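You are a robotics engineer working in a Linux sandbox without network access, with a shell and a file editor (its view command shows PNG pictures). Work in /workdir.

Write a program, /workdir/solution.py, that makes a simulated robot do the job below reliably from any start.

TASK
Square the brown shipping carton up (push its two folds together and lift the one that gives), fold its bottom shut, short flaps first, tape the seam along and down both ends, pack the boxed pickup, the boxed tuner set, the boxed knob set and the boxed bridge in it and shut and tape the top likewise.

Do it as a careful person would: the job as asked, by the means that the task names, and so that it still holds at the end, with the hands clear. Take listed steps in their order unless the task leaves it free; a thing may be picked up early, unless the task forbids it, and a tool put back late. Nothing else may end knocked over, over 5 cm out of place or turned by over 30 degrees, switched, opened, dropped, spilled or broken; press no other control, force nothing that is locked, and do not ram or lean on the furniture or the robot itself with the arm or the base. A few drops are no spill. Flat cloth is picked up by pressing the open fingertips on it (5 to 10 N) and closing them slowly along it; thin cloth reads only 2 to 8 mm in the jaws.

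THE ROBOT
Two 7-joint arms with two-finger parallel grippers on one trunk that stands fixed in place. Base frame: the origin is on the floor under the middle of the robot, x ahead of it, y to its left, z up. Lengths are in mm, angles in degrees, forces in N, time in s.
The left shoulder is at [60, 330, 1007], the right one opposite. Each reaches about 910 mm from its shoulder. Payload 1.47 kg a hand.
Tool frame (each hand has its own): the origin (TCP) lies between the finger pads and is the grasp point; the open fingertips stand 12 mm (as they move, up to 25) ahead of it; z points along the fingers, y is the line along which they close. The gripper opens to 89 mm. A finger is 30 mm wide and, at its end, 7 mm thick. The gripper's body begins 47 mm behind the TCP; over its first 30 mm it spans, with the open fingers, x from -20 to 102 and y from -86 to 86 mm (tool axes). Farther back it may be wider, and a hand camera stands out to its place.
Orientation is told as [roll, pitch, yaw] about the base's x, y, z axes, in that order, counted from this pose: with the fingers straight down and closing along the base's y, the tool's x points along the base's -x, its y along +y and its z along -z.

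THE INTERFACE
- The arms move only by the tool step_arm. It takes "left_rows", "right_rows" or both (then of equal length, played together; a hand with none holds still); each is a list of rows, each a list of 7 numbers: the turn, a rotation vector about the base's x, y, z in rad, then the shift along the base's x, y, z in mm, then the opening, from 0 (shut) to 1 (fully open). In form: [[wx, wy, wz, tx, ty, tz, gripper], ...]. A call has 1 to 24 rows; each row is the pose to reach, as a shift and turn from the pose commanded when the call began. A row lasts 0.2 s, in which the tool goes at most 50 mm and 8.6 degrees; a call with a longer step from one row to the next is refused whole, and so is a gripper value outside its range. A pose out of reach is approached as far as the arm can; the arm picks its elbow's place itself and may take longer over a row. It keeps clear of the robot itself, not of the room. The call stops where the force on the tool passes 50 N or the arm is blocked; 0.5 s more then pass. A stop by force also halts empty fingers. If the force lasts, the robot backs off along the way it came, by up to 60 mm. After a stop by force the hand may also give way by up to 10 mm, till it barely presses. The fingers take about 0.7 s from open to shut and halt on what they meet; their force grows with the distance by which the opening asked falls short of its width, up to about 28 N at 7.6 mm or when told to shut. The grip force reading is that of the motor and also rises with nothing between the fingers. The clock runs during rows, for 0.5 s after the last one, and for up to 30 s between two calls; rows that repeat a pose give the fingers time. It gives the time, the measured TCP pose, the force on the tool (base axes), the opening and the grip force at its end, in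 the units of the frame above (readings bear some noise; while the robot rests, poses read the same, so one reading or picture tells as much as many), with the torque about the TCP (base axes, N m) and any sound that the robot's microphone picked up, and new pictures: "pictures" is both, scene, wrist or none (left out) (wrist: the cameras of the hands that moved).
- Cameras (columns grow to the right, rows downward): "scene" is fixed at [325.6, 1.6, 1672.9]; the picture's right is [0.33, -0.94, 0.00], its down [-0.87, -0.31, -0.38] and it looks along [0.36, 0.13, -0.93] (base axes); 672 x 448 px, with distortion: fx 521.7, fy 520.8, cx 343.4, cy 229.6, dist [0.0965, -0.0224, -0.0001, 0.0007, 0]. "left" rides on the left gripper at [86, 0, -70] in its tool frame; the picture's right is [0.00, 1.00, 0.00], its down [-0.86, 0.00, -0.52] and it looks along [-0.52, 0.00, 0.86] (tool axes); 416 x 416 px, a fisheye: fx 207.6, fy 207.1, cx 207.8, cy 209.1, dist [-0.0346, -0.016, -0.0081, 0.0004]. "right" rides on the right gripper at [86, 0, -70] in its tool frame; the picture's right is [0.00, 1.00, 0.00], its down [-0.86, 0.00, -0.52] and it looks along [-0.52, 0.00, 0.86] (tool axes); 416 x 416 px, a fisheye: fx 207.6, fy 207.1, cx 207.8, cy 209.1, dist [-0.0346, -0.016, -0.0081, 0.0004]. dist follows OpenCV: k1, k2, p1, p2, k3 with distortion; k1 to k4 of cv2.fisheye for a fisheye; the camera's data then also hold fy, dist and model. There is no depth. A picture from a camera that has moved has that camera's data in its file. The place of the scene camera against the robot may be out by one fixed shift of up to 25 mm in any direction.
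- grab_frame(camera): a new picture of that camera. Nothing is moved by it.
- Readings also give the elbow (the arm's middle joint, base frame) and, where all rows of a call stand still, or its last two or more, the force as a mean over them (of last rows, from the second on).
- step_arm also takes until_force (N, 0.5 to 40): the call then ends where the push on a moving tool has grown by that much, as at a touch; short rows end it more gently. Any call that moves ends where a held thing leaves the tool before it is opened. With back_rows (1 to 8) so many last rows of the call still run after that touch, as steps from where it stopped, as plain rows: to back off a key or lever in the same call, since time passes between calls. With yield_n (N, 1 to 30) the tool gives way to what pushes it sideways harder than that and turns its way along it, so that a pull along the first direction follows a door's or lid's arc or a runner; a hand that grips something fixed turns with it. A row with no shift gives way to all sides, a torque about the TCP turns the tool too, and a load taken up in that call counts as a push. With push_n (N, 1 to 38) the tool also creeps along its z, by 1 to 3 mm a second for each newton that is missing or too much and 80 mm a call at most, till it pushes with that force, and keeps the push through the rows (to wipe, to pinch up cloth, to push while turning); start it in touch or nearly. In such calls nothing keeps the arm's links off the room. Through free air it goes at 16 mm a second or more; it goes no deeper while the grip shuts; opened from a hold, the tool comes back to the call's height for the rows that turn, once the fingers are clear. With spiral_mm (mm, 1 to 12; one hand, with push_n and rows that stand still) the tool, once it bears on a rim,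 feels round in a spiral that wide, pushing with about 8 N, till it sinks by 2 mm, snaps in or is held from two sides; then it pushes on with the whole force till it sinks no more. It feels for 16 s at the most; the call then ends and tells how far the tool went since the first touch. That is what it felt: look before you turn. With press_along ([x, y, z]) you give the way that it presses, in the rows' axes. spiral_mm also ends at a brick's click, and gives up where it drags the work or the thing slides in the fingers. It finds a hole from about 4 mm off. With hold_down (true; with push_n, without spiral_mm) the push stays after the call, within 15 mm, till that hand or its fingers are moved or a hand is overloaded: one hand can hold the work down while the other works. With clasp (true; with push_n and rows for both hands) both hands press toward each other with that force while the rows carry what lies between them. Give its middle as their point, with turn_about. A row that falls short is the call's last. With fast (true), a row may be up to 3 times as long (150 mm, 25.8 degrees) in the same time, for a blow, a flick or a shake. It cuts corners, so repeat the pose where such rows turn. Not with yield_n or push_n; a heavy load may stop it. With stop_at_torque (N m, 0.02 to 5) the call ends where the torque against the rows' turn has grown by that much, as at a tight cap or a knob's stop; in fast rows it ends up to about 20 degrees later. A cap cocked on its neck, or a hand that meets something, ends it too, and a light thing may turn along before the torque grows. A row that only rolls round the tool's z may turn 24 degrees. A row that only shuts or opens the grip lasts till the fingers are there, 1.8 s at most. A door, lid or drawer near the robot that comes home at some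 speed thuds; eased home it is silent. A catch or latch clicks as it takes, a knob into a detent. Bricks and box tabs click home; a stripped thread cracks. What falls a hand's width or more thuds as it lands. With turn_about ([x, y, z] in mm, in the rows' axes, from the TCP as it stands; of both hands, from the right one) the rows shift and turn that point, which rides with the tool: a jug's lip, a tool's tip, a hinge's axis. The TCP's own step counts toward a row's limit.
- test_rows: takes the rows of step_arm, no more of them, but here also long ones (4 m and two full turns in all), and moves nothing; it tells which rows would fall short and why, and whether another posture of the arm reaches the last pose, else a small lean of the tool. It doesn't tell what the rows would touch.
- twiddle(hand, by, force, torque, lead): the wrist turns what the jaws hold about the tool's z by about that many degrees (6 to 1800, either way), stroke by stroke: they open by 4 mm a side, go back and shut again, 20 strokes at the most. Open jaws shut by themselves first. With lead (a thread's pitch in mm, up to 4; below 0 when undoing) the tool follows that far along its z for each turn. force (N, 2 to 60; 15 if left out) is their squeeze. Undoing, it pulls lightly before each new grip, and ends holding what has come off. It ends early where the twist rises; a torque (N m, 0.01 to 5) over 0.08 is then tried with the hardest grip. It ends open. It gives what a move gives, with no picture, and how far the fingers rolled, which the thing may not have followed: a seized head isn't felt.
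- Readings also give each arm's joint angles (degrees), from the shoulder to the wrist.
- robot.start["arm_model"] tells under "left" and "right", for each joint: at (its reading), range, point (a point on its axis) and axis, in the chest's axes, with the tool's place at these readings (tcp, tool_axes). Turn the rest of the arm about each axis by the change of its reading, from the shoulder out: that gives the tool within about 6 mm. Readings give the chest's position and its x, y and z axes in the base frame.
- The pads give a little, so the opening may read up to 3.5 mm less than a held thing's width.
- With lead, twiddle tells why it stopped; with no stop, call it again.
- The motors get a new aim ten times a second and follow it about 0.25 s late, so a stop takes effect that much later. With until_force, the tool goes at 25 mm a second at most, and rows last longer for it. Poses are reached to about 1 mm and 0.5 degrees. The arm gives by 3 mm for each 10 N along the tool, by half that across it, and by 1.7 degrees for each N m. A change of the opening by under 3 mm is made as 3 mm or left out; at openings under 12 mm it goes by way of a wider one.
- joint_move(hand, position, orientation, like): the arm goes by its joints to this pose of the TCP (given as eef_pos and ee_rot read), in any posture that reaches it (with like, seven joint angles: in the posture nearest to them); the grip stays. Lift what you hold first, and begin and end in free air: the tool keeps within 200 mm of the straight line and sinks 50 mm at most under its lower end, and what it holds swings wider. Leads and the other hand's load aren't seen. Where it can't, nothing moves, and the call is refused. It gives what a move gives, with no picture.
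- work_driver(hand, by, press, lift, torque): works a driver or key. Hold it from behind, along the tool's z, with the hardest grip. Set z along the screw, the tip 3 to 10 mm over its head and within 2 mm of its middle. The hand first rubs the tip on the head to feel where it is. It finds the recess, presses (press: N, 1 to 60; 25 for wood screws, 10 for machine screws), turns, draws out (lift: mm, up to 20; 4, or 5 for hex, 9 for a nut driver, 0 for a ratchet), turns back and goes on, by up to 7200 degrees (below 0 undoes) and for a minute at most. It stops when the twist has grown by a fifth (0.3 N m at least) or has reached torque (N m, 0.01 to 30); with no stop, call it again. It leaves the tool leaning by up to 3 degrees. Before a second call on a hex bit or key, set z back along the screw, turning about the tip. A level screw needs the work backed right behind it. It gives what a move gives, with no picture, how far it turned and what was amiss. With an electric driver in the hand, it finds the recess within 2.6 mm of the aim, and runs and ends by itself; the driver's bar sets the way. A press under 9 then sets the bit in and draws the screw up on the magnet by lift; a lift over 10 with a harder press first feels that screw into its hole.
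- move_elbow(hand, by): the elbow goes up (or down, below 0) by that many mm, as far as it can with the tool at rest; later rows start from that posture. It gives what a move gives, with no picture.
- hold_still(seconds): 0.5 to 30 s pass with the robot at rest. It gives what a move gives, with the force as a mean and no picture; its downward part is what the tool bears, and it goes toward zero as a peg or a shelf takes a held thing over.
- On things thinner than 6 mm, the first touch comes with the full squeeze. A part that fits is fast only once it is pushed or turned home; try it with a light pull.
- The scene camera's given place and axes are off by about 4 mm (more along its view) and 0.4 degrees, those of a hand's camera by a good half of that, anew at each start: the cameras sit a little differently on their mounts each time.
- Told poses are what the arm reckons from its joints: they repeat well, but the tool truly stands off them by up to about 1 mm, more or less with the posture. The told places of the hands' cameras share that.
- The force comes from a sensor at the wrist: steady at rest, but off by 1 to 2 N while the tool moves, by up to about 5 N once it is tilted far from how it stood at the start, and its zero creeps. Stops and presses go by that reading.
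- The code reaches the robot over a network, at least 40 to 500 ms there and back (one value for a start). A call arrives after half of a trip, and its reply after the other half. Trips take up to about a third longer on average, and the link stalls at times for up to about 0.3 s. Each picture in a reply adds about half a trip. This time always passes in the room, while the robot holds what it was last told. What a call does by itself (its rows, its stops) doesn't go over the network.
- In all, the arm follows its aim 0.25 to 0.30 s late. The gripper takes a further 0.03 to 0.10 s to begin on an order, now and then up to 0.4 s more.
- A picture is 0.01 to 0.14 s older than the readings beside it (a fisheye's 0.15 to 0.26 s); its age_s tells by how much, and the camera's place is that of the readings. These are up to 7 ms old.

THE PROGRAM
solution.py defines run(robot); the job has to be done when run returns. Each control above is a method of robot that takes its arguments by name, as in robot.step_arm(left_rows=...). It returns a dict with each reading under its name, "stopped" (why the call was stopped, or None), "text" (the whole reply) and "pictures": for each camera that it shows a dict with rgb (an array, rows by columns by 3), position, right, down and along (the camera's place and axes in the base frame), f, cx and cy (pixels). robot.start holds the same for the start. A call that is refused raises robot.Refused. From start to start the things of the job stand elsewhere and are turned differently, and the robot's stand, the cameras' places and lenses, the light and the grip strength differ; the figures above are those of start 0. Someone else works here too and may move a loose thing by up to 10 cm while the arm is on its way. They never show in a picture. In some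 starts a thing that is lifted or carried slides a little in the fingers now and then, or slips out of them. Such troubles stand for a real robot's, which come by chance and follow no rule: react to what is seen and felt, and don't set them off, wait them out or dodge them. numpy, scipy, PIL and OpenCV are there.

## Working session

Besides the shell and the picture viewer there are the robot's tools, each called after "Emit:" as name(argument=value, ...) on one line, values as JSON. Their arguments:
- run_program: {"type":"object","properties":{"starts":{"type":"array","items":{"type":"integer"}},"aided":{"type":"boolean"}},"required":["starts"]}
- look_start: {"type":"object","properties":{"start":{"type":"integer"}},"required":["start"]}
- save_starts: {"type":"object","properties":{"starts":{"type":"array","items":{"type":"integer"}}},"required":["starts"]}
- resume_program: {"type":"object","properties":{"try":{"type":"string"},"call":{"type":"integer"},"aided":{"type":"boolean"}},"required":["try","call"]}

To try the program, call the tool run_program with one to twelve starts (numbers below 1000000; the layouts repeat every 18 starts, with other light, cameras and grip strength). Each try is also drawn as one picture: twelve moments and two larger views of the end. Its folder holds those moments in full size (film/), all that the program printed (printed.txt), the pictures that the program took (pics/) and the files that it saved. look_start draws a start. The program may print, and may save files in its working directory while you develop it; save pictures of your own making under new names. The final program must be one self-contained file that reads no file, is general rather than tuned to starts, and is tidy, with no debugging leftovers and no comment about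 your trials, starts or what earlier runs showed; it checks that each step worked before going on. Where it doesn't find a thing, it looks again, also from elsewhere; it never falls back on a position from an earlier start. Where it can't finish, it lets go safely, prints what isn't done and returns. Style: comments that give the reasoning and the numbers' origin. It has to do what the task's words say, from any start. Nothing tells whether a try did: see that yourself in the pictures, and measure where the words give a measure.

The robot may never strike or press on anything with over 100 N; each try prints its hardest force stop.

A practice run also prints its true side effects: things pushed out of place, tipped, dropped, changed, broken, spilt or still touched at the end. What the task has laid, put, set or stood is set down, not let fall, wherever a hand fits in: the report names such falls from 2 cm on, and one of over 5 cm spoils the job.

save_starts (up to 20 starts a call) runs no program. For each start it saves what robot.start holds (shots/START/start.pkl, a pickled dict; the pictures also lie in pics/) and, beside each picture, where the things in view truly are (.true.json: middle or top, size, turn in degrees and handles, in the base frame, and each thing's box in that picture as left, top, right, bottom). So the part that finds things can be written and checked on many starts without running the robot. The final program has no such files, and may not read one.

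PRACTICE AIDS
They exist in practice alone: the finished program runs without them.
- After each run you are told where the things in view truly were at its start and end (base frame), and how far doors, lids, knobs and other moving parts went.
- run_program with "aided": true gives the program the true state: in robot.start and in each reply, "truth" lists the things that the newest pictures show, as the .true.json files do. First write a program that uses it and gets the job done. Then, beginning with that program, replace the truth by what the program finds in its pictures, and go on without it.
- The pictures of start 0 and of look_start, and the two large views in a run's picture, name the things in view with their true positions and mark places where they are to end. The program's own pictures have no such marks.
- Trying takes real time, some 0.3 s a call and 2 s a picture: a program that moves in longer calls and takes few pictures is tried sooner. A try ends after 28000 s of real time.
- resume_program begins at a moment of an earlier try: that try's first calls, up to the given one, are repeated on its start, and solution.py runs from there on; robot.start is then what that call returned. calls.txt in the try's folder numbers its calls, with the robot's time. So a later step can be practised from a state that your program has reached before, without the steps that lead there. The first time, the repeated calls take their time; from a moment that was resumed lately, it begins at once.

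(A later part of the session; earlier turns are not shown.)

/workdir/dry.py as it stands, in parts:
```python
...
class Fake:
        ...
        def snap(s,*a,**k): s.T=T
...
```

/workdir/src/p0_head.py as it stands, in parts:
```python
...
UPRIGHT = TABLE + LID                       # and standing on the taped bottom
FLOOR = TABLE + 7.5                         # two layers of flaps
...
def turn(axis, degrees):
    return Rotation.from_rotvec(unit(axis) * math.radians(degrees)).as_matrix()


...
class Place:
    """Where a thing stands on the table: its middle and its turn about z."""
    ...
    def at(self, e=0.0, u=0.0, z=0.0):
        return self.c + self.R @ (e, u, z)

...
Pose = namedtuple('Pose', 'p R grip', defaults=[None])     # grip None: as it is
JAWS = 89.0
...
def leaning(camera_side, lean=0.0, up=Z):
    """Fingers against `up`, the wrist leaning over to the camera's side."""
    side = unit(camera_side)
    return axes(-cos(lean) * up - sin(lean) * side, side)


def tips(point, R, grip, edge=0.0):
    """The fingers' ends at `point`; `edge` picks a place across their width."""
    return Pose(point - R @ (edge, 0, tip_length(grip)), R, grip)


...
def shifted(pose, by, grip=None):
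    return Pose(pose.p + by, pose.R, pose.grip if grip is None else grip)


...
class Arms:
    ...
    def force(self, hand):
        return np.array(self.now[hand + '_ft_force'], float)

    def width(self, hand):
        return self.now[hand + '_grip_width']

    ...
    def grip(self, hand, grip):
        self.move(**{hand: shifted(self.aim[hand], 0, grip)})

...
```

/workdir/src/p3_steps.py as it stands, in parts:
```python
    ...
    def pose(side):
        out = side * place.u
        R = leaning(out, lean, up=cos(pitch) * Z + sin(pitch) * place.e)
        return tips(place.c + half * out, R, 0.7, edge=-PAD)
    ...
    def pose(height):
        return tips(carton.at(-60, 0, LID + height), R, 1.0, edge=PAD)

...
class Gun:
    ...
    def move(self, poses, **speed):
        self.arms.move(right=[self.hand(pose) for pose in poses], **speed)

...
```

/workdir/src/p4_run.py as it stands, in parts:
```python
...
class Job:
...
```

```bash
cd /workdir && cat src/p3_steps.py
```

```text
# ------------------------------------------------------------------ the carton

def press(arms, hand, normal, force, free, stiffness, limit=12.0):
    """Go on against a surface until it pushes back with about `force`.

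    `free` is the force read in free air. Tells how far the hand had to go.
    """
    gone = 0.0
    for _ in range(6):
        missing = force - (arms.force(hand) - free) @ normal
        if abs(missing) < 0.25 * force:
            return gone
        step = float(np.clip(missing / stiffness, -4, 4))
        gone += step
        if abs(gone) > limit:
            break
        arms.move(**{hand: shifted(arms.aim[hand], -step * normal)})
    raise Trouble('the %s hand does not feel the surface where it was seen' % hand)


def slide_flat(arms, flat, goal):
    """Press on the flat carton's walls and take it along: pads grip twice as well as the table."""
    def on_top(place, side, height):
        return tips(place.at(0, 110 * side, height), leaning(side * place.u), 0.7)

    arms.both(lambda s: [on_top(flat, s, 120), on_top(flat, s, 25)])
    free = {h: arms.force(h) for h in HANDS}
    arms.both(lambda s: on_top(flat, s, 2 * BOARD), mm=6)
    for h in HANDS:
        press(arms, h, Z, 7, free[h], 3)
    height = {side: arms.aim[h].p[2] - tip_length(0.7) - TABLE for h, side in HANDS.items()}
    arms.both(lambda s: [on_top(flat.towards(goal, k / 4), s, height[s]) for k in range(1, 5)], mm=10, degrees=2)
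    arms.both(lambda s: on_top(goal, s, 60), mm=15)


def clasp(place, pitch, half, lean=35):
    """Fingertips on both long walls, `half` from the middle, the hands pitched about u."""
    def pose(side):
        out = side * place.u
        R = leaning(out, lean, up=cos(pitch) * Z + sin(pitch) * place.e)
        return tips(place.c + half * out, R, 0.7, edge=-PAD)
    return pose


SQUEEZE = HALF_WIDE - 5     # the arms' give makes 5 mm about 10 N, ten times the carton's weight
TURN_HEIGHT = TABLE + 175   # the flaps' corners swing 165 round the middle of the walls


def pitches(x):
    """A quarter turn's two pitches for a carton this far ahead.

    Pitched back too far, a hand comes in line with its forearm, where the wrist
    is singular; pitched forward too far, it is out of reach.
    """
    back = float(np.interp(x, [400, 560], [-8, -48]))
    return back, back + 90


def quarter_turn(arms, start, goal, first, last):
    """Clasp the carton at `start`, lift it, pitch it and set it down at `goal`."""
    def through(steps, **speed):
        arms.both(lambda s: [clasp(*step)(s) for step in steps], **speed)

    through([(start, first, SQUEEZE)], mm=4)
    carried = [(start.towards(goal, k / 15).raised(TURN_HEIGHT + 30 * sin(12 * k)), first + (last - first) * k / 15,
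                SQUEEZE) for k in range(16)]
    through(carried + [(goal.raised(goal.c[2] + 12), last, SQUEEZE)], mm=20)
    down = goal.raised(goal.c[2] - 3)
    through([(down, last, SQUEEZE)], mm=4)
    through([(down, last, HALF_WIDE + 6), (down, last, HALF_WIDE + 25)], mm=7)


def square_up(arms, flat, mirror, goal):
    """Open the flat carton to a tube and stand it at `goal`, bottom up.

    `mirror` is 1 where the short panel on top lies to the left, else -1.
    The carton is a four-bar linkage. Pushed together, both folds rise round the
    crease beneath. Its creases keep only about 0.6 of a bend, so they are bent
    on to 135 degrees before the tube is rolled on to a short wall.
    """
    u = mirror * flat.u

    def folds(opened, tilt, squeeze, sink, long_lean, short_lean, shift):
        crease = flat.c + (shift - 30) * u + 3 * Z
        give = 3 * min(1, opened / 60) - squeeze
        long = crease + 210 * (cos(tilt) * u + sin(tilt) * Z) + give * u
        short = crease + 150 * (sin(opened - tilt) * Z - cos(opened - tilt) * u) - give * u
        long[2] = max(long[2] - sink / 3, TABLE + 2)
        short[2] = max(short[2] - sink, TABLE + 2 + 2 * PAD * sin(short_lean))
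        return {mirror: tips(long, leaning(u, long_lean), 0.7, -PAD),
                -mirror: tips(short, leaning(-u, short_lean), 0.7, -PAD)}

    def through(stages, **speed):
        arms.both(lambda s: [folds(*stage)[s] for stage in stages], **speed)

    apart = folds(0, 0, -8, 0, 0, 0, 0)
    arms.both(lambda s: [shifted(apart[s], 120 * Z), shifted(apart[s], 25 * Z)])
    if arms.both(lambda s: apart[s], mm=5, until=6):
        raise Trouble('a finger came down on something beside the folds')
    # Lying flat, the linkage is near its dead point. It starts to give, slowly, at
    # about 25 N once the folds are free to rise; 21 mm a side make 33 N.
    through([(0, 0, 21, 0, 0, 0, 0)], mm=5)
    flat_span = norm(arms.pose('left').p - arms.pose('right').p)
    through([(opened, opened * 5 / 12, 21, 0, 0, 0, 0) for opened in (3, 6, 6, 6, 6, 6, 8, 10, 12, 12, 12, 15, 18)])
    for squeeze in (17, 24, 28):
        through([(24, 10, squeeze, 0, 0, 0, 0)] * 4)
        if norm(arms.pose('left').p - arms.pose('right').p) < flat_span - 5:    # 8 mm at 24 degrees
            break
    else:
        through([(0, 0, 10, 0, 0, 0, 0), (0, 0, -8, 0, 0, 0, 0)], mm=6)
        raise Trouble('the folds did not give')
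    through([(30, 12.5, 10, 3, 0, 0, 0), (36, 15, 5, 6, 0, 0, 0),
             (42, 18, 3, 7, 0, 0, 0), (60, 26, 2, 8, 4, 4, 15), (75, 33, 2, 9, 8, 8, 30), (90, 41, 2, 10, 12, 12, 50),
             (105, 50, 2, 10, 12, 12, 70), (120, 59, 2, 10, 12, 12, 90), (135, 68, 2, 10, 12, 12, 110),
             (137, 69, 2, 10, 12, 12, 110)], mm=20, degrees=4)
    through([(135, 76, 2, 10, 12, 22, 120), (126, 82, 2, 10, 12, 28, 125), (116, 87, 2, 10, 12, 32, 130)],
            mm=20, degrees=4)
    through([(108, 89, 2, 10, 12, 32, 130), (100, 90, 2, 10, 12, 32, 130), (95, 90, 2, 10, 12, 32, 130)],
            mm=20, degrees=4)
    # It would sag the way it came, so the hand on that side stays while the other moves up.
    free = 'right' if mirror == 1 else 'left'
    arms.move(mm=4, **{free: shifted(arms.aim[free], -25 * u)})
    lying = Place(*(flat.c + 25 * u + HALF_LONG * Z), flat.yaw)
    first, last = pitches((goal if mirror == 1 else lying).c[0])[::mirror]
    steps = [(60, 0.2, 82, 100), (40, 0.45, 81, 100), (20, 0.7, 80, 95), (0, 1, 80, 90)]
    arms.both(lambda s: [clasp(lying.raised(lying.c[2] + up), share * first, guard if s == mirror else other)(s)
                         for up, share, guard, other in steps], mm=20, degrees=5)
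    quarter_turn(arms, lying, goal, first, last)


def turn_over(arms, carton, goal):
    """Two quarter turns, holding the walls 20 mm from their middle towards the open top.

    That keeps the hands above the gun and the boxes when the carton stands low.
    """
    last, first = pitches(goal.c[0])
    lying = Place(*goal.at(-30)[:2], TABLE + HALF_LONG, goal.yaw)
    for start, end in ((carton.raised(ON_FLAPS - 20), lying), (lying, goal.raised(UPRIGHT + 20))):
        arms.both(lambda s: [clasp(start.raised(start.c[2] + 70), 20, HALF_WIDE + 40)(s),
                             clasp(start, first, HALF_WIDE + 12)(s)], mm=25)
        quarter_turn(arms, start, end, first, last)


def on_flap(carton, out, hinge, rise_, angle, along):
    """A point on the outside of a flap bent in by `angle`, and the normal there."""
    normal = cos(angle) * out + sin(angle) * Z
    point = carton.c + hinge * out + rise_ * Z + along * (cos(angle) * Z - sin(angle) * out)
    return point + BOARD / 2 * normal, normal


def fold_short_flaps(arms, carton, starts, deepest):
    """Bend in one short flap and then the other, the free hand backing the light carton.

    They keep about half of a bend, so they go well past flat.
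    """
    # The far end goes to the nearer arm. Both lean back, for reach and to miss each other.
    hands = {1: 'left', -1: 'right'} if carton.c[1] > 0 else {1: 'right', -1: 'left'}
    folding = {1: leaning(carton.e, -15), -1: leaning(carton.e, -25)}
    backing = {1: leaning(carton.e, -8), -1: leaning(carton.e, -45)}

    def flap(end, angle, along, off=0):
        point, normal = on_flap(carton, end * carton.e, SHORT_HINGE, SHORT_RISE, angle, along)
        return touching(point + off * normal, normal, folding[end], 0.0)

    def wall(end, off, up=0):
        return touching(carton.at(end * (HALF_LONG + off), 0, 30 + up), end * carton.e, backing[end], 0.0)

    def aside(end, pose):
        return shifted(pose, 110 * HANDS[hands[end]] * carton.u)

    def fold(end):
        start = starts[end]
        way = [flap(end, a, 62) for a in np.linspace(start, max(60, start), 8)]
        arms.move(mm=12, **{hands[end]: way})
        # From here on the push is mostly downward. The way back follows the same arc,
        # because going straight up would drag the carton along.
        way = [flap(end, a, 62 - (a - 60) / 10) for a in np.linspace(max(60, start), deepest, 8)]
        arms.move(mm=12, **{hands[end]: way + way[-1:] * 3, hands[-end]: wall(-end, 30)})
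        arms.move(mm=20, **{hands[end]: way[::-2] + [flap(end, 40, 62), flap(end, 10, 80, 10)]})

    first = flap(1, starts[1], 62, 18)
    arms.move(**{hands[1]: [aside(1, flap(1, 0, 115, 20)), shifted(first, 25 * Z), first],
                 hands[-1]: [aside(-1, wall(-1, 50, 130)), wall(-1, 30, 30), wall(-1, 12)]})
    arms.move(mm=6, **{hands[-1]: wall(-1, 1)})
    fold(1)
    arms.move(mm=25, **{hands[1]: [wall(1, 18, 50), wall(1, 12)],
                        hands[-1]: [flap(-1, 0, 40, 35), flap(-1, starts[-1], 62, 15)]})
    arms.move(mm=6, **{hands[1]: wall(1, 2)})
    fold(-1)
    arms.move(**{hands[end]: aside(end, flap(end, 0, 115, 20)) for end in (1, -1)})


def fold_long_flaps(arms, carton, starts):
    """Crease the long flaps one after the other while the short ones are held down."""
    def edge(side, angle, up):
        point, _ = on_flap(carton, side * carton.u, LONG_HINGE, LONG_RISE, angle, LONG_FLAP)
        return tips(point + up * Z, leaning(side * carton.u, 15 + max(0, angle) * 2 / 3), 0.7, edge=-4)

    def face(side, angle, along, off=0):
        point, normal = on_flap(carton, side * carton.u, LONG_HINGE, LONG_RISE, angle, along)
        return touching(point + off * normal, normal, leaning(side * carton.u, 45), 0.7)

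    def crease(hand, start):
        # Pushed on its face, the flap would shove the light carton away. Pressed
        # on its top edge, it folds with little push to the side.
        side = HANDS[hand]
        angles = np.linspace(start, max(45, start), 12)
        arms.move(mm=12, **{hand: [edge(side, start, 6)] + [edge(side, angle, -3.5) for angle in angles]})
        arms.move(mm=12, **{hand: [face(side, *step) for step in ((55, 66), (65, 60), (75, 56), (85, 54), (95, 54))]})

    def over_short_flaps(height):
        return tips(carton.at(0, 32, SHORT_RISE + height), leaning(carton.u), 1.0)

    arms.move(left=[over_short_flaps(130), over_short_flaps(60)],
              right=[edge(-1, starts[1], 60), edge(-1, starts[1], 20)])
    arms.move(mm=10, left=over_short_flaps(2))
    crease('right', starts[1])
    # The right flap now holds the short ones, and the right hand the carton.
    arms.move(left=[over_short_flaps(115), edge(1, starts[0], 40), edge(1, starts[0], 20)])
    crease('left', starts[0])
    arms.both(lambda s: [face(s, angle, 54) for angle in (75, 60, 45, 30)] + [face(s, 20, 90, 50)], mm=20)


def hold_shut(arms, carton):
    """The left hand holds both long flaps down at the near end, a finger on each.

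    It leans away to the near left, which leaves the far half to the gun.
    """
    R = leaning(carton.u - carton.e, 45)

    def pose(height):
        return tips(carton.at(-60, 0, LID + height), R, 1.0, edge=PAD)

    arms.move(left=[pose(110), pose(65)])
    free = arms.force('left')
    arms.move(mm=10, left=pose(-4))
    press(arms, 'left', Z, 11, free, 2)


# ------------------------------------------------------------------ the gun

# The gun's pitch: the angle from the seam ahead of it (towards the robot) up to
# its handle. The blade meets the surface under the roller from 47 degrees on
# where the roller runs down a wall, so it passes the near wall at less.
FAR_PITCH, NEAR_PITCH = 102, 35


def gun_pose(roller, e, pitch):
    """The pose of a gun that stands on edge with its roller's middle at `roller`."""
    x = cos(pitch) * e - sin(pitch) * Z
    R = axes(np.cross(Z, e), x)
    return Pose(roller - R @ ROLLER, R)


class Gun:
    """The tape gun in the right hand."""

    def __init__(self, arms, eyes, place):
        self.arms, self.eyes, self.place = arms, eyes, place
        self.lying = Pose(place.c, leaning(place.e))
        self.seat = Pose(2 * Z, np.eye(3))      # the gun's pose in the tool frame

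    def hand(self, pose):
        R = pose.R @ self.seat.R.T
        return Pose(pose.p - R @ self.seat.p, R)

    def move(self, poses, **speed):
        self.arms.move(right=[self.hand(pose) for pose in poses], **speed)

    def rolling_up(self):
        """From lying to upright. Lifted flat, its weight would swing it down in the
        jaws, so it is first rolled up on the table over the rim of its roller."""
        pivot = self.place.at(0, -ROLLER[1] - ROLLER_RADIUS, -GUN_HALF - 2)
        rolled = [Pose(pivot + turn(self.place.e, a) @ (self.lying.p - pivot), turn(self.place.e, a) @ self.lying.R)
                  for a in (5, 15, 25, 35, 45, 55, 70)]
        return rolled[:-1] + [Pose(rolled[-2].p + 30 * Z, rolled[-1].R),
                              gun_pose(self.place.at(150, -10, 90), self.place.e, 30)]

    def take(self):
        arms = self.arms
        grasp = shifted(self.hand(self.lying), 0, 0.55)
        arms.move(right=shifted(grasp, 55 * Z))
        if arms.move(mm=5, until=6, right=grasp):
            raise Trouble('the fingers came down on the gun')
        arms.grip('right', 0.0)
        if abs(arms.width('right') - 2 * HANDLE_HALF + 2) > 3:
            arms.grip('right', 0.55)
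            raise Trouble('the jaws did not find the handle')
        arms.holding['right'] = 'gun'
        self.eyes.remember_gun()
        self.move(self.rolling_up(), mm=25, degrees=5)

    def put_back(self):
        self.seat = self.eyes.gun_seat()
        way = self.rolling_up()[::-1]
        self.move([shifted(way[0], 60 * Z), way[0]])
        self.move(way[1:] + [self.lying], mm=20, degrees=5)
        self.arms.holding['right'] = None
        self.arms.grip('right', 0.55)
        self.arms.move(right=shifted(self.arms.aim['right'], 120 * Z))

    def tape(self, carton):
        """One strip: up the far wall, along the seam, down the near wall, cut."""
        arms, e = self.arms, carton.e
        error = np.zeros(3)     # what the roller felt: where the carton is, against where it was seen

        def roller(along, up, pitch, facing, force):
            """The roller on the carton at (along, up), where its surface is turned by
            `facing` from the far wall's (0) over the top's (90) to the near wall's (180)."""
            normal = cos(facing) * e + sin(facing) * Z
            pose = gun_pose(carton.at(along, 0, up) + ROLLER_RADIUS * normal + error, e, pitch)
            # Arm and grip give at the roller: 1.6 N/mm along the gun and 0.59 across
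            # it, and the gun's own weight lowers it by up to 3 mm.
            x, y = pose.R[:, 0], pose.R[:, 1]
            return shifted(pose, -force * (x * (normal @ x) / 1.6 + y * (normal @ y) / 0.59) - 3 * cos(pitch) * y)

        def feel(facing, pitch, force):
            normal = cos(facing) * e + sin(facing) * Z
            across = sin(pitch + facing) ** 2
            error[:] -= normal * press(arms, 'right', normal, force, free, 1 / (across / 0.59 + (1 - across) / 1.6))

        top, foot = LID, LID - 50
        self.move([gun_pose(carton.at(150, -120, top + 10), e, 75), gun_pose(carton.at(140, -20, top), e, 95)],
                  mm=30, degrees=6)
        self.seat = self.eyes.gun_seat()
        self.move([roller(HALF_LONG + 14, foot, FAR_PITCH, 0, 0)], mm=20)
        free = arms.force('right')
        self.move([roller(HALF_LONG, foot, FAR_PITCH, 0, 4.5)], mm=4)
        feel(0, FAR_PITCH, 4.5)
        self.move([roller(HALF_LONG, top - 2, 100, 0, 4.5)]
                  + [roller(HALF_LONG - 1, top, 100 - f / 3, f, 4.5 + f / 45) for f in range(15, 91, 15)]
                  + [roller(35, top, 64, 90, 6.5)], mm=8, degrees=4)
        if 'rip' not in arms.heard:
            raise Trouble('no tape came off the roll')
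        feel(90, 64, 6.5)
        # The tape now holds the flaps. The left hand makes way for the gun and then
        # holds the carton behind it, on the seam, so that the roller can't turn it.
        held = arms.aim['left']
        R = leaning(carton.u, 30)

        def behind(aside, height):
            return touching(carton.at(50, aside, top + height), Z, R, 0.6)

        arms.move(left=[shifted(held, 40 * Z + 20 * carton.u), shifted(held, 50 * Z + 110 * carton.u), behind(130, 50)])
        self.move([roller(-30, top, 52, 90, 6), roller(-90, top, 42, 90, 5.5)], mm=10, degrees=4)
        arms.move(left=[behind(8, 30), behind(8, 12)])
        unloaded = arms.force('left')
        arms.move(mm=5, left=behind(8, -6))
        press(arms, 'left', Z, 15, unloaded, 2.5)
        feel(90, 42, 5.5)
        self.move([roller(1 - HALF_LONG, top, 40 - (f - 90) / 18, f, 5) for f in range(90, 181, 15)]
                  + [roller(-HALF_LONG, top - 10, NEAR_PITCH, 180, 5)], mm=5, degrees=4)
        feel(180, NEAR_PITCH, 5)
        self.move([roller(-HALF_LONG, foot, NEAR_PITCH, 180, 5)], mm=6)
        for pitch in (48, 55, 60, 65):
            self.move([roller(-HALF_LONG, foot, pitch, 180, 5)], degrees=3)
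            if 'snap' in arms.heard:
                break
        else:
            raise Trouble('the blade did not cut the tape')
        self.move([roller(-HALF_LONG - 20, foot, 55, 180, 0)], mm=6)
        self.move([roller(-HALF_LONG - 20, top + 50, 55, 180, 0), gun_pose(carton.at(20, -190, top + 70), e, 45)], mm=30)
        arms.move(left=behind(60, 80))


# ------------------------------------------------------------------ the boxes

GRIP_DEPTH = 15     # any deeper, and the knuckles would come between the carton's rigid walls
OFF_MIDDLE = 8      # towards the camera: the hand's back then clears the carton's end
STACKS = {-1: -53.0, 1: 48.5}   # even gaps for a 90 and a 100 mm box in 210
CARRY_HEIGHT = 1000.0


def slide_box(arms, hand, first, last):
    """Press on a box's top and take it along."""
    arms.move(**{hand: arms.swing(hand, shifted(over(hand, first), 0)) + [shifted(first, 15 * Z)]})
    free = arms.force(hand)
    arms.move(mm=5, **{hand: shifted(first, -2 * Z)})
    press(arms, hand, Z, 6, free, 2.2)
    arms.move(mm=12, **{hand: shifted(arms.aim[hand], last.p - first.p)})
    arms.move(**{hand: [shifted(last, 20 * Z), over(hand, last)]})


def over(hand, pose, height=CARRY_HEIGHT):
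    """High above a pose, drawn towards the shoulder as far as the reach needs."""
    home = -unit(from_shoulder(hand, pose.p) * (1, 1, 0))
    high = shifted(pose, (height - pose.p[2]) * Z)
    while stretch(hand, high) > 632:
        high = shifted(high, 5 * home)
    return high


def grasp_box(arms, hand, name, grasp):
    wide = BOXES[name][0][1]
    arms.move(**{hand: shifted(grasp, 30 * Z)})
    if arms.move(mm=5, until=5, **{hand: grasp}):
        raise Trouble('the fingers came down on the ' + name)
    arms.grip(hand, (wide - 4) / JAWS)
    if arms.now[hand + '_grip_force'] < 10:
        arms.grip(hand, grasp.grip)
        raise Trouble('the jaws did not find the ' + name)
    arms.holding[hand] = name
    arms.move(mm=25, **{hand: [shifted(grasp, 60 * Z, arms.aim[hand].grip),
                               shifted(over(hand, grasp), 0, arms.aim[hand].grip)]})


def stack_pose(carton, name, level):
    """The hand's pose that sets a box on `level`, with the camera over the carton's middle."""
    (long, wide, high), end = BOXES[name]
    R = leaning(-end * carton.e)
    point = carton.at(STACKS[end] - end * OFF_MIDDLE)
    point[2] = level + high - GRIP_DEPTH
    return Pose(tips(point, R, wide / JAWS).p, R)


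def set_box(arms, hand, name, seat):
    """Lower the box until it is borne, and let go."""
    arms.move(mm=20, **{hand: shifted(seat, (TABLE + 250 - seat.p[2]) * Z)})
    arms.move(mm=5, until=6, **{hand: shifted(seat, -12 * Z)})
    short = arms.pose(hand).p[2] - seat.p[2]
    if short > 14:
        arms.move(mm=15, **{hand: over(hand, seat)})
        raise Trouble('the %s met something %.0f mm over its place' % (name, short))
    arms.holding[hand] = None
    arms.grip(hand, (BOXES[name][0][1] + 4) / JAWS)
    # Once the fingers are over the box they shut, which draws the knuckles in from the flaps.
    arms.move(mm=8, **{hand: shifted(arms.aim[hand], 24 * Z)})
    arms.move(mm=20, **{hand: shifted(over(hand, seat), 0, 0.3)})
```

```bash
cd /workdir && cat src/p4_run.py; cat mka.sh last.sh
```

```text
# ------------------------------------------------------------------ the job

class Job:
    def __init__(self, robot):
        self.arms = Arms(robot)
        self.eyes = Eyes(robot, self.arms)
        self.bench = self.carton = self.flaps = None

    def survey(self):
        for hand, side in HANDS.items():
            self.arms.joint_move(hand, Pose(np.array([520, 200 * side, 1060.0]), leaning(side * Y)),
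                                 [20, 5, 0, 110, 0, 65, 110])
        self.flat, self.mirror = self.eyes.flat()
        self.bench = self.eyes.bench()

    def look_pose(self, side):
        return Pose(self.carton.at(0, 100 * side, 215), leaning(side * self.carton.u, 25), 1.0)

    def look(self, tag):
        arms = self.arms
        arms.move(**{h: over(h, arms.aim[h], max(arms.aim[h].p[2], self.carton.c[2] + 165)) for h in HANDS})
        arms.move(**{h: arms.swing(h, self.look_pose(side)) for h, side in HANDS.items()})
        for h in HANDS:
            arms.elbow_up(h)
        self.carton, self.flaps = self.eyes.carton(self.carton, tag)

    def set_up(self):
        goal = self.bench.squaring_place(self.flat)
        print('flat', self.flat, '->', goal)
        if goal.off(self.flat) > 1:
            slide_flat(self.arms, self.flat, goal)
            self.flat = goal
        self.arms.both(lambda s: Pose(self.flat.at(0, 110 * s, 200), leaning(s * self.flat.u), 1.0))
        self.flat, self.mirror = self.eyes.flat()
        self.carton = self.site = self.bench.standing_place()
        print('flat', self.flat, 'site', self.site)
        square_up(self.arms, self.flat, self.mirror, self.site)

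    def shut(self):
        self.look('open')
        fold_short_flaps(self.arms, self.carton, {-1: self.flaps['near'], 1: self.flaps['far']}, 125 if self.carton.c[2] > 830 else 114)
        self.look('short')
        fold_long_flaps(self.arms, self.carton, (self.flaps['left'], self.flaps['right']))

    def tape(self):
        arms = self.arms
        self.look('long')
        hold_shut(arms, self.carton)
        self.carton, self.flaps = self.eyes.carton(self.carton, 'held')
        place = self.bench.gun
        arms.move(right=[Pose(place.at(30, 0, 250), leaning(place.e - place.u), 0.55), Pose(place.at(30, 0, 150), leaning(place.e), 0.55)])
        arms.elbow_up('right')
        self.bench.gun = self.eyes.gun(place)
        gun = Gun(arms, self.eyes, self.bench.gun)
        gun.take()
        gun.tape(self.carton)
        gun.put_back()
        self.look('taped')
        self.eyes.snap('end', (), True)

    def flip(self):
        turn_over(self.arms, self.carton, self.site)
        self.carton = self.site.raised(UPRIGHT)

    def pack(self):
        arms, bench = self.arms, self.bench
        level = {1: FLOOR, -1: FLOOR}
        for name, (size, end) in BOXES.items():
            self.look('pack')
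            for attempt in range(3):
                bench.boxes[name] = self.eyes.box(name)
                plan = bench.pick(name, bench.boxes[name], self.carton)
                print(name, bench.boxes[name], plan and (round(plan[0]), plan[1]))
                if plan and plan[0] > 4:
                    break
                pull = bench.pull(name, self.carton)
                if not pull:
                    raise Trouble('no way to grasp the ' + name)
                print('  pull', pull[0], pull[1].p.round(), pull[2].p.round())
                self.park(pull[0])
                slide_box(arms, *pull)
                self.eyes.box(name, hands=[pull[0]])
                self.look('pack')
            _, hand, grasp = plan
            self.park(hand)
            arms.move(**{hand: arms.swing(hand, over(hand, grasp)) + [over(hand, grasp, TABLE + 150)]})
            self.eyes.box(name, hands=[hand])
            grasp_box(arms, hand, name, grasp)
            del bench.boxes[name]
            seat = stack_pose(self.carton, name, level[end])
            arms.move(**{hand: arms.swing(hand, over(hand, seat))})
            self.eyes.carton(self.carton, 'carry')
            set_box(arms, hand, name, seat)
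            self.eyes.snap('packed ' + name, [hand])
            print('  ', {k: v for k, v in self.eyes.T['boxed ' + name].items() if k in ('centre', 'yaw', 'tilt')})
            level[end] += size[2]

    def park(self, busy):
        """The other hand makes room, and keeps the carton in view."""
        hand = 'left' if busy == 'right' else 'right'
        side = HANDS[hand]
        self.arms.move(**{hand: Pose(self.carton.at(-60, 230 * side, 230), leaning(side * self.carton.u, 20), 1.0)})


def run(robot):
    job = Job(robot)
    try:
        for i, step in enumerate((job.survey, job.set_up, job.shut, job.tape, job.flip, job.pack, job.shut, job.tape)):
            print('==', step.__name__, job.arms.now['time'])
            step()
    except Trouble as t:
        print('TROUBLE', t, job.arms.now['time'])
        job.eyes.snap('trouble', scene=True); print(job.eyes.angles())
#!/bin/bash
cd /workdir; ./mk.sh src/p0_head.py src/p1_truth.py src/p2_plan.py src/p3_steps.py src/p4_run.py "$@"
#!/bin/bash
ls -d /workdir/runs/*_start* | sort | tail -1
```

```bash
cd /workdir && d=$(./last.sh) && echo $d && ls $d && tail -25 $d/moves.txt | cut -c1-220 && tail -20 $d/calls.txt | cut -c1-200 && cat $d/printed.txt | tail -30
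```

```text
/workdir/runs/035_start13
calls.txt
film
film.png
moves.txt
pics
printed.txt
solution.py
views.jsonl
209.2 quarter_turn:612 |l 455 181 819 F -1.8 7.0 3.6 w63/2 q 45 3 -34 148 82 35 17 |r 439 -22 820 F -2.3 -7.8 4.2 w62/2 q 72 12 -31 138 116 17 21  
210.8 quarter_turn:613 |l 458 208 818 F 0.2 -0.1 0.5 w62/0 q 42 3 -36 148 79 37 16 |r 435 -47 818 F -1.4 0.0 0.0 w62/0 q 70 9 -32 141 115 18 19  
212.3 look:994 |l 458 208 958 F 0.5 -0.2 0.2 w62/0 q 35 -23 -30 148 40 39 55 |r 435 -47 958 F -0.7 -0.3 0.3 w62/0 q 56 -17 -19 149 43 13 86  
213.5 look:995 |l 459 180 1008 F 0.4 0.1 0.1 w89/0 q 31 -13 -20 126 22 65 86 |r 442 -20 1009 F -1.0 -0.5 0.3 w89/0 q 45 -8 -12 124 24 50 114  
215.4 park:1075 |r 369 -144 1022 F -1.2 -0.5 -0.2 w89/0 q 38 -32 -14 140 11 61 116  
218.0 pack:1059 |l 667 217 889 F -0.1 0.3 0.1 w72/0 q 26 34 -20 85 13 63 93  
219.2 grasp_box:938 |l 668 217 814 F 0.1 0.0 0.4 w72/0 q 26 40 -21 89 16 54 91  
221.0 grasp_box:939 |l 668 217 784 F 0.2 0.0 0.5 w72/0 q 26 43 -20 89 17 51 90  
222.8 grasp_box:941 |l 668 217 784 F 0.5 0.4 0.3 w52/13 q 26 43 -20 90 17 50 90  
225.5 grasp_box:946 |l 668 218 1000 F 0.0 0.2 -1.7 w52/13 q 26 31 -23 71 12 80 94  
228.5 pack:1064 |l 404 83 999 F 0.1 0.1 -1.7 w52/14 q 42 -10 -6 122 -1 68 31  
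229.7 set_box:961 |l 404 83 990 F 0.3 0.1 -1.2 w52/14 q 42 -10 -6 123 -1 66 32  
235.1 set_box:962 |l 405 83 872 F 0.2 0.0 -1.1 w52/13 q 41 -1 -5 135 -0 46 31  
239.4 set_box:962 |l 405 83 791 F 0.2 0.1 -1.4 w52/13 q 40 10 -4 138 1 32 30  stopped in row 19 (left hand): the force on the tool changed by as much as 
240.5 set_box:968 |l 405 83 791 F 0.6 -0.4 -0.2 w54/0 q 40 10 -4 138 1 32 30  
241.7 set_box:970 |l 405 83 814 F -0.2 0.1 -2.3 w54/0 q 40 6 -4 138 1 36 30  
244.4 set_box:971 |l 404 83 1000 F 0.5 0.1 -1.4 w51/27 q 39 -10 -3 122 -0 68 31  
245.3 look:994 |l 404 82 1000 F 0.3 0.1 -1.4 w51/27 q 39 -10 -3 122 -0 68 31 |r 370 -144 1023 F -1.3 -0.6 0.3 w89/0 q 38 -32 -14 140 11 61 116  
248.4 look:995 |l 458 179 1007 F -0.1 0.1 0.0 w89/0 q 22 -13 -13 127 25 65 85 |r 441 -20 1008 F -0.9 -0.2 0.2 w89/0 q 44 -8 -12 125 23 50 114 thud 
250.3 park:1075 |r 366 -143 1023 F -0.7 -0.2 0.5 w89/0 q 37 -33 -14 141 11 61 116  
253.5 pack:1059 |l 672 77 891 F -0.2 0.3 0.0 w70/0 q 30 43 -12 68 8 70 97  
254.7 grasp_box:938 |l 673 76 814 F 0.1 -0.1 1.0 w70/0 q 30 48 -11 73 9 60 96  
257.4 grasp_box:939 |l 672 77 783 F -0.2 -0.1 0.1 w70/0 q 30 50 -11 74 10 57 96  
258.4 grasp_box:941 |l 672 77 782 F 0.1 0.4 0.2 w46/0 q 30 51 -11 74 10 56 96  
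259.7 grasp_box:943 |l 672 77 782 F -0.1 0.2 -0.1 w70/0 q 30 51 -11 74 10 56 96  
120 235.1 s step_arm
121 239.4 s step_arm
122 240.5 s step_arm
123 241.7 s step_arm
124 244.4 s step_arm
125 244.4 s grab_frame
126 245.3 s step_arm
127 248.4 s step_arm
128 248.5 s grab_frame
129 248.6 s grab_frame
130 250.3 s step_arm
131 253.5 s step_arm
132 253.6 s grab_frame
133 254.7 s step_arm
134 257.4 s step_arm
135 258.4 s step_arm
136 259.7 s step_arm
137 259.8 s grab_frame
138 259.9 s grab_frame
139 260.0 s grab_frame
== survey 0.0
== set_up 11.5
flat (475, 20) turned -5 -> (475, 20) turned -5
flat (475, 20) turned -5 site (450, 80) turned -5
== shut 47.2
  CARTON open (449, 79) turned -3 z 866.0 tilt 90 leftW=88
  CARTON short (447, 80) turned -2 z 866.0 tilt 90 leftB=66 leftW=87 rightB=65
== tape 101.3
  CARTON long (447, 81) turned -2 z 866.0 tilt 90 backB=52 frontB=44 frontT=2 leftB=89 leftW=88 rightB=89
  CARTON held (447, 83) turned -2 z 866.0 tilt 90 backB=89 frontB=90 frontT=2 leftB=90 leftW=87 rightB=90
  SEAT [2.3 0.  1.7] 0.2
  SEAT [1.  0.  1.4] -2.6
  CARTON taped (446, 86) turned -1 z 866.0 tilt 90 backB=90 frontB=90 frontT=2 leftB=90 leftW=88 rightB=90
== flip 183.0
== pack 210.8
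  CARTON pack (450, 79) turned -5 z 792.0 tilt 90 backB=90 frontB=90 leftB=90 leftW=88 rightB=90
pickup (668, 209) turned -90 (53, 'left')
  CARTON carry (450, 79) turned -5 z 792.0 tilt 90 backB=90 frontB=90 leftB=90 leftW=88 rightB=90
   {'centre': [395.0, 83.0, 964.0], 'yaw': 175.0, 'tilt': 0}
  CARTON pack (446, 80) turned -5 z 793.0 tilt 90 backB=90 frontB=90 leftB=90 leftW=88 rightB=90
tuner set (670, 69) turned -102 (32, 'left')
TROUBLE the jaws did not find the tuner set 259.7
backB=90 frontB=90 leftB=90 leftW=88 rightB=90
```

```bash
cd /workdir && d=$(./last.sh) && ls $d/pics | tail -40 | tr '\n' ' '; python3 - <<'E'
import json,glob
d=sorted(glob.glob('/workdir/runs/*_start*'))[-1]
for i,l in enumerate(open(d+'/views.jsonl')):
    v=json.loads(l); print(i,v['tag'],v['cam'],round(v['now']['time'],1),end=' | ')
E
cat cam.py montage.py
```

```text
074_right.json 074_right.png 077_right.json 077_right.png 081_right.json 081_right.png 085_right.json 085_right.png 109_right.json 109_right.png 118_left.json 118_left.png 119_right.json 119_right.png 120_scene.json 120_scene.png 135_left.json 135_left.png 136_right.json 136_right.png 139_left.json 139_left.png 146_left.json 146_left.png 147_right.json 147_right.png 155_left.json 155_left.png 159_left.json 159_left.png 160_right.json 160_right.png 163_left.json 163_left.png 168_left.json 168_left.png 169_right.json 169_right.png 170_scene.json 170_scene.png 0 flat left 11.5 | 1 flat right 11.5 | 2 flat left 13.8 | 3 flat right 13.8 | 4 carton open left 51.3 | 5 carton open right 51.3 | 6 carton short left 82.8 | 7 carton short right 82.8 | 8 carton long left 103.4 | 9 carton long right 103.4 | 10 carton held left 108.3 | 11 carton held right 108.3 | 12 gun right 112.1 | 13 gun held 0 right 117.5 | 14 gun held right 126.8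 | 15 gun held right 166.1 | 16 carton taped left 183.0 | 17 carton taped right 183.0 | 18 end scene 183.0 | 19 carton pack left 213.5 | 20 carton pack right 213.5 | 21 box pickup left 218.0 | 22 carton carry left 228.5 | 23 carton carry right 228.5 | 24 packed pickup left 244.4 | 25 carton pack left 248.4 | 26 carton pack right 248.4 | 27 box tuner set left 253.5 | 28 trouble left 259.7 | 29 trouble right 259.7 | 30 trouble scene 259.7 | import json, numpy as np, cv2
from PIL import Image, ImageDraw
def load(path):
    d=json.load(open(path.replace('.png','.json')));d['rgb']=np.array(Image.open(path).convert('RGB'))
    for k in ('position','right','down','along','dist'): d[k]=np.array(d[k],float)
    return d
def project(c,P):
    P=np.asarray(P,float);d=P-c['position'];x=d@c['right'];y=d@c['down'];z=d@c['along'];k=c['dist']
    if c['model']=='fisheye':
        r=np.hypot(x,y)+1e-9;t=np.arctan2(r,z);t2=t*t
        s=t*(1+t2*(k[0]+t2*(k[1]+t2*(k[2]+t2*k[3]))))/r;u,v=x*s,y*s
        u=np.where(t>1.4,1e4,u)
    else:
        a,b=x/z,y/z;r2=a*a+b*b;s=1+r2*(k[0]+r2*(k[1]+r2*k[4]))
        u=a*s+2*k[2]*a*b+k[3]*(r2+2*a*a);v=b*s+k[2]*(r2+2*b*b)+2*k[3]*a*b
        u=np.where((z<=0)|(r2>2),1e4,u)
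    return np.stack([c['f']*u+c['cx'],c['fy']*v+c['cy']],-1)
def ray(c,uv):
    uv=np.asarray(uv,float).reshape(-1,1,2);K=np.array([[c['f'],0,c['cx']],[0,c['fy'],c['cy']],[0,0,1]])
    n=(cv2.fisheye.undistortPoints(uv,K,c['dist']) if c['model']=='fisheye' else cv2.undistortPoints(uv,K,c['dist'])).reshape(-1,2)
    d=n[:,:1]*c['right']+n[:,1:]*c['down']+c['along'];return d/np.linalg.norm(d,axis=1,keepdims=True)
def onz(c,uv,z):
    d=ray(c,uv);return c['position']+d*((z-c['position'][2])/d[:,2:])
def rect(c,o,u,v,ur,vr,ppm=2,grid=20):
    """picture of plane o+a*u+b*v; a to the right, b up"""
    a=np.arange(ur[0],ur[1],1/ppm);b=np.arange(vr[1],vr[0],-1/ppm)
    P=np.array(o,float)+a[None,:,None]*np.array(u,float)+b[:,None,None]*np.array(v,float)
    m=project(c,P).astype(np.float32);im=Image.fromarray(cv2.remap(c['rgb'],m[...,0],m[...,1],cv2.INTER_CUBIC))
    if grid:
        d=ImageDraw.Draw(im,'RGBA')
        for g in range(int(np.ceil(ur[0]/grid))*grid,int(ur[1]),grid): d.line([((g-ur[0])*ppm,0),((g-ur[0])*ppm,im.height)],fill=(0,255,255,70));d.text(((g-ur[0])*ppm+1,14),str(g),fill=(255,255,0))
        for g in range(int(np.ceil(vr[0]/grid))*grid,int(vr[1]),grid): d.line([(0,(vr[1]-g)*ppm),(im.width,(vr[1]-g)*ppm)],fill=(0,255,255,70));d.text((1,(vr[1]-g)*ppm),str(g),fill=(255,255,0))
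    return im
import sys
from PIL import Image, ImageDraw
def montage(files,out,cols=3,scale=1.0,labels=None):
    ims=[Image.open(f).convert('RGB') if isinstance(f,str) else f for f in files]
    ims=[i.resize((int(i.width*scale),int(i.height*scale)),Image.LANCZOS) for i in ims]
    w=max(i.width for i in ims);h=max(i.height for i in ims)
    rows=(len(ims)+cols-1)//cols
    M=Image.new('RGB',(w*cols,h*rows))
    d=ImageDraw.Draw(M)
    for k,i in enumerate(ims):
        M.paste(i,((k%cols)*w,(k//cols)*h))
        lab=labels[k] if labels else (files[k][-28:] if isinstance(files[k],str) else str(k))
        d.rectangle([(k%cols)*w,(k//cols)*h,(k%cols)*w+6*len(lab)+4,(k//cols)*h+12],fill=(0,0,0))
        d.text(((k%cols)*w+2,(k//cols)*h),lab,fill=(255,255,0))
    M.save(out)
if __name__=='__main__':
    montage(sys.argv[4:],sys.argv[1],int(sys.argv[2]),float(sys.argv[3]))
```

```bash
cd /workdir && d=$(./last.sh) && python3 montage.py tmp/m.png 3 1.3 $d/pics/139_left.png $d/pics/146_left.png $d/pics/147_right.png $d/pics/155_left.png $d/pics/159_left.png $d/pics/163_left.png
```

```text
(no output)
```

View /workdir/tmp/m.png

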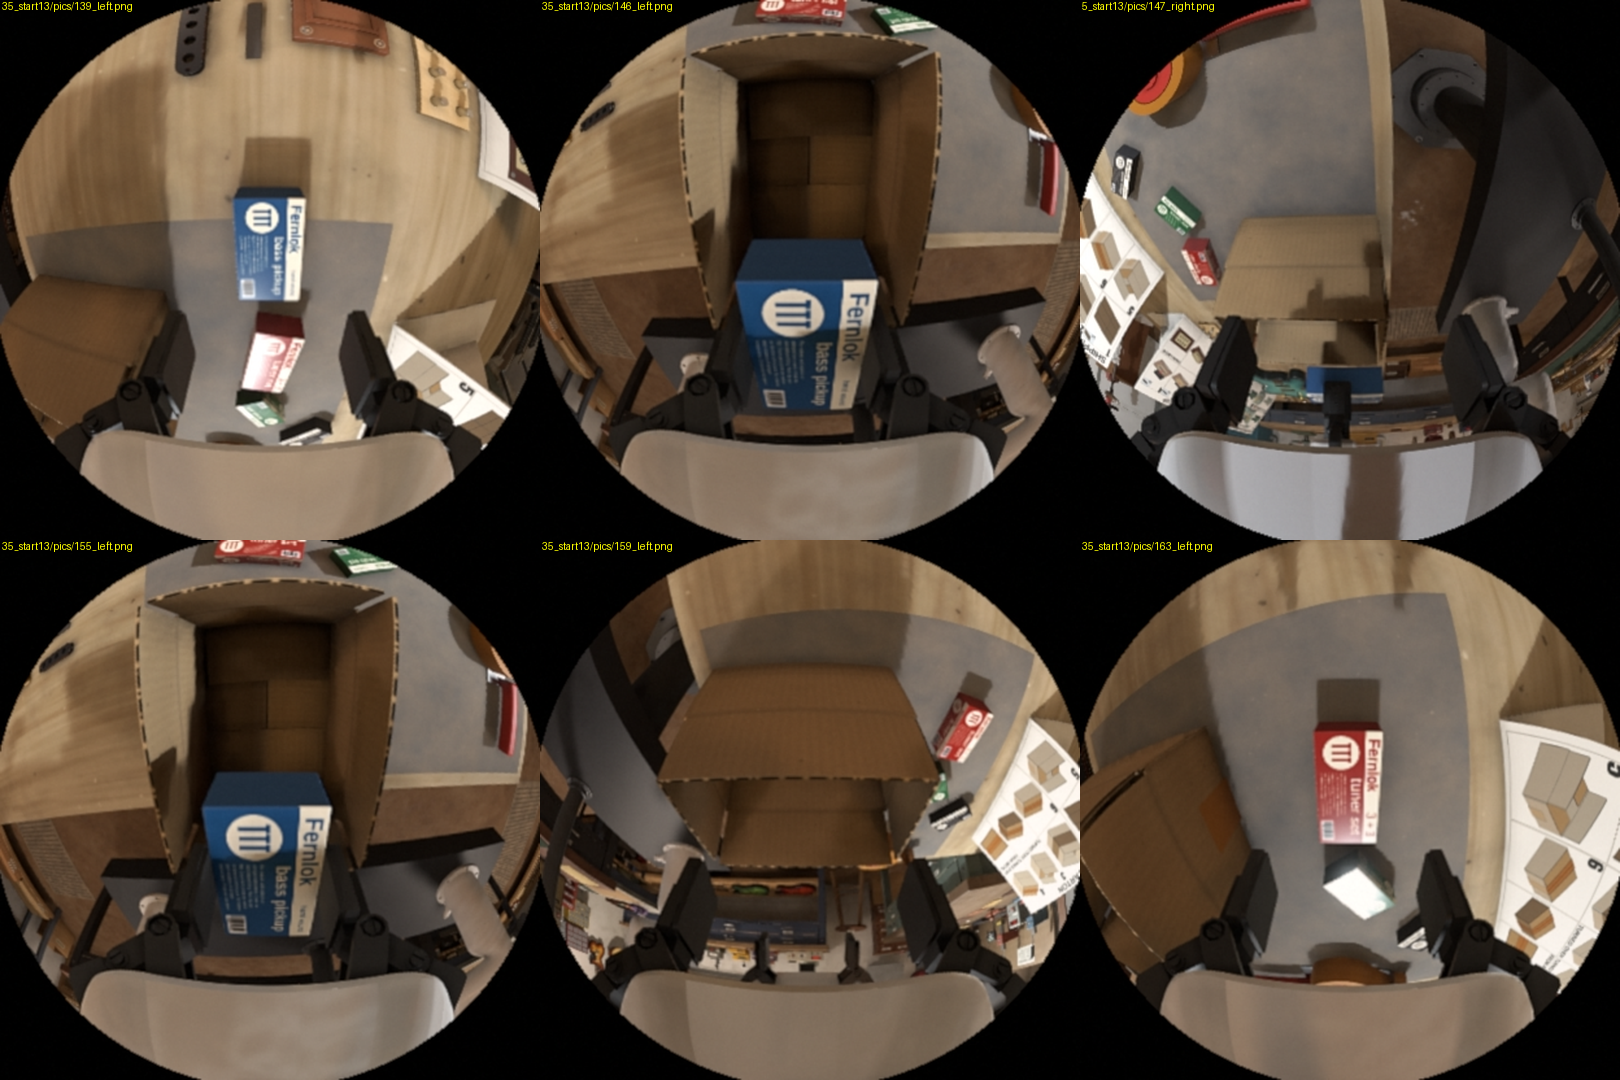

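```bash
cd /workdir && d=$(./last.sh) && sed -n 112,122p $d/calls.txt && cat mk.sh && cat > src/i1.py <<'E'


def run(robot):
    job = Job(robot); arms = job.arms; eyes = job.eyes
    arms.sent['left'] = arms.aim['left'] = shifted(arms.aim['left'], 0, 48 / JAWS)
    print(arms.width('left'), arms.pose('left').p)
    carton, _ = eyes.carton(Place(0, 0, UPRIGHT, 0))
    print(eyes.T['boxed pickup'])
    for skew in (0, 15, 20, 25, 0):
        R = leaning(turn(Z, skew) @ carton.e)
        point = carton.at(-35); point[2] = FLOOR + 36 - 15
        seat = Pose(tips(point, R, 52 / JAWS).p, R)
        arms.move(mm=15, left=[shifted(seat, (arms.aim['left'].p[2] - seat.p[2]) * Z), shifted(seat, 8 * Z)])
        arms.move(mm=4, left=seat)
        print('skew', skew, 'F', arms.force('left'))
        for w in (53, 57, 61):
            arms.grip('left', w / JAWS)
            print('   ask', w, arms.width('left'), arms.now['left_grip_force'], arms.force('left'))
        arms.grip('left', 48 / JAWS)
        print('   shut', arms.width('left'), arms.now['left_grip_force'], arms.force('left'))
        arms.move(mm=8, left=shifted(seat, 20 * Z))
        print('   up', arms.force('left'))
    arms.move(mm=4, left=seat)
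    arms.grip('left', 53 / JAWS)
    print('   ask 53', arms.width('left'), arms.now['left_grip_force'], arms.force('left'))
    eyes.snap('in', ['left'])
    for up in (8, 20, 60, 100, 150):
        arms.move(mm=8, left=shifted(seat, up * Z))
        print('   up', up, arms.force('left'))
    eyes.carton(carton)
    print(eyes.T['boxed pickup'])
E
./mka.sh src/i1.py
```

```text
112 219.2 s step_arm
113 221.0 s step_arm
114 222.8 s step_arm
115 225.5 s step_arm
116 228.5 s step_arm
117 228.6 s grab_frame
118 228.8 s grab_frame
119 229.7 s step_arm
120 235.1 s step_arm
121 239.4 s step_arm
122 240.5 s step_arm
#!/bin/bash
cd /workdir; cat "$@" > solution.py; python3 -m py_compile solution.py && echo built
built
```

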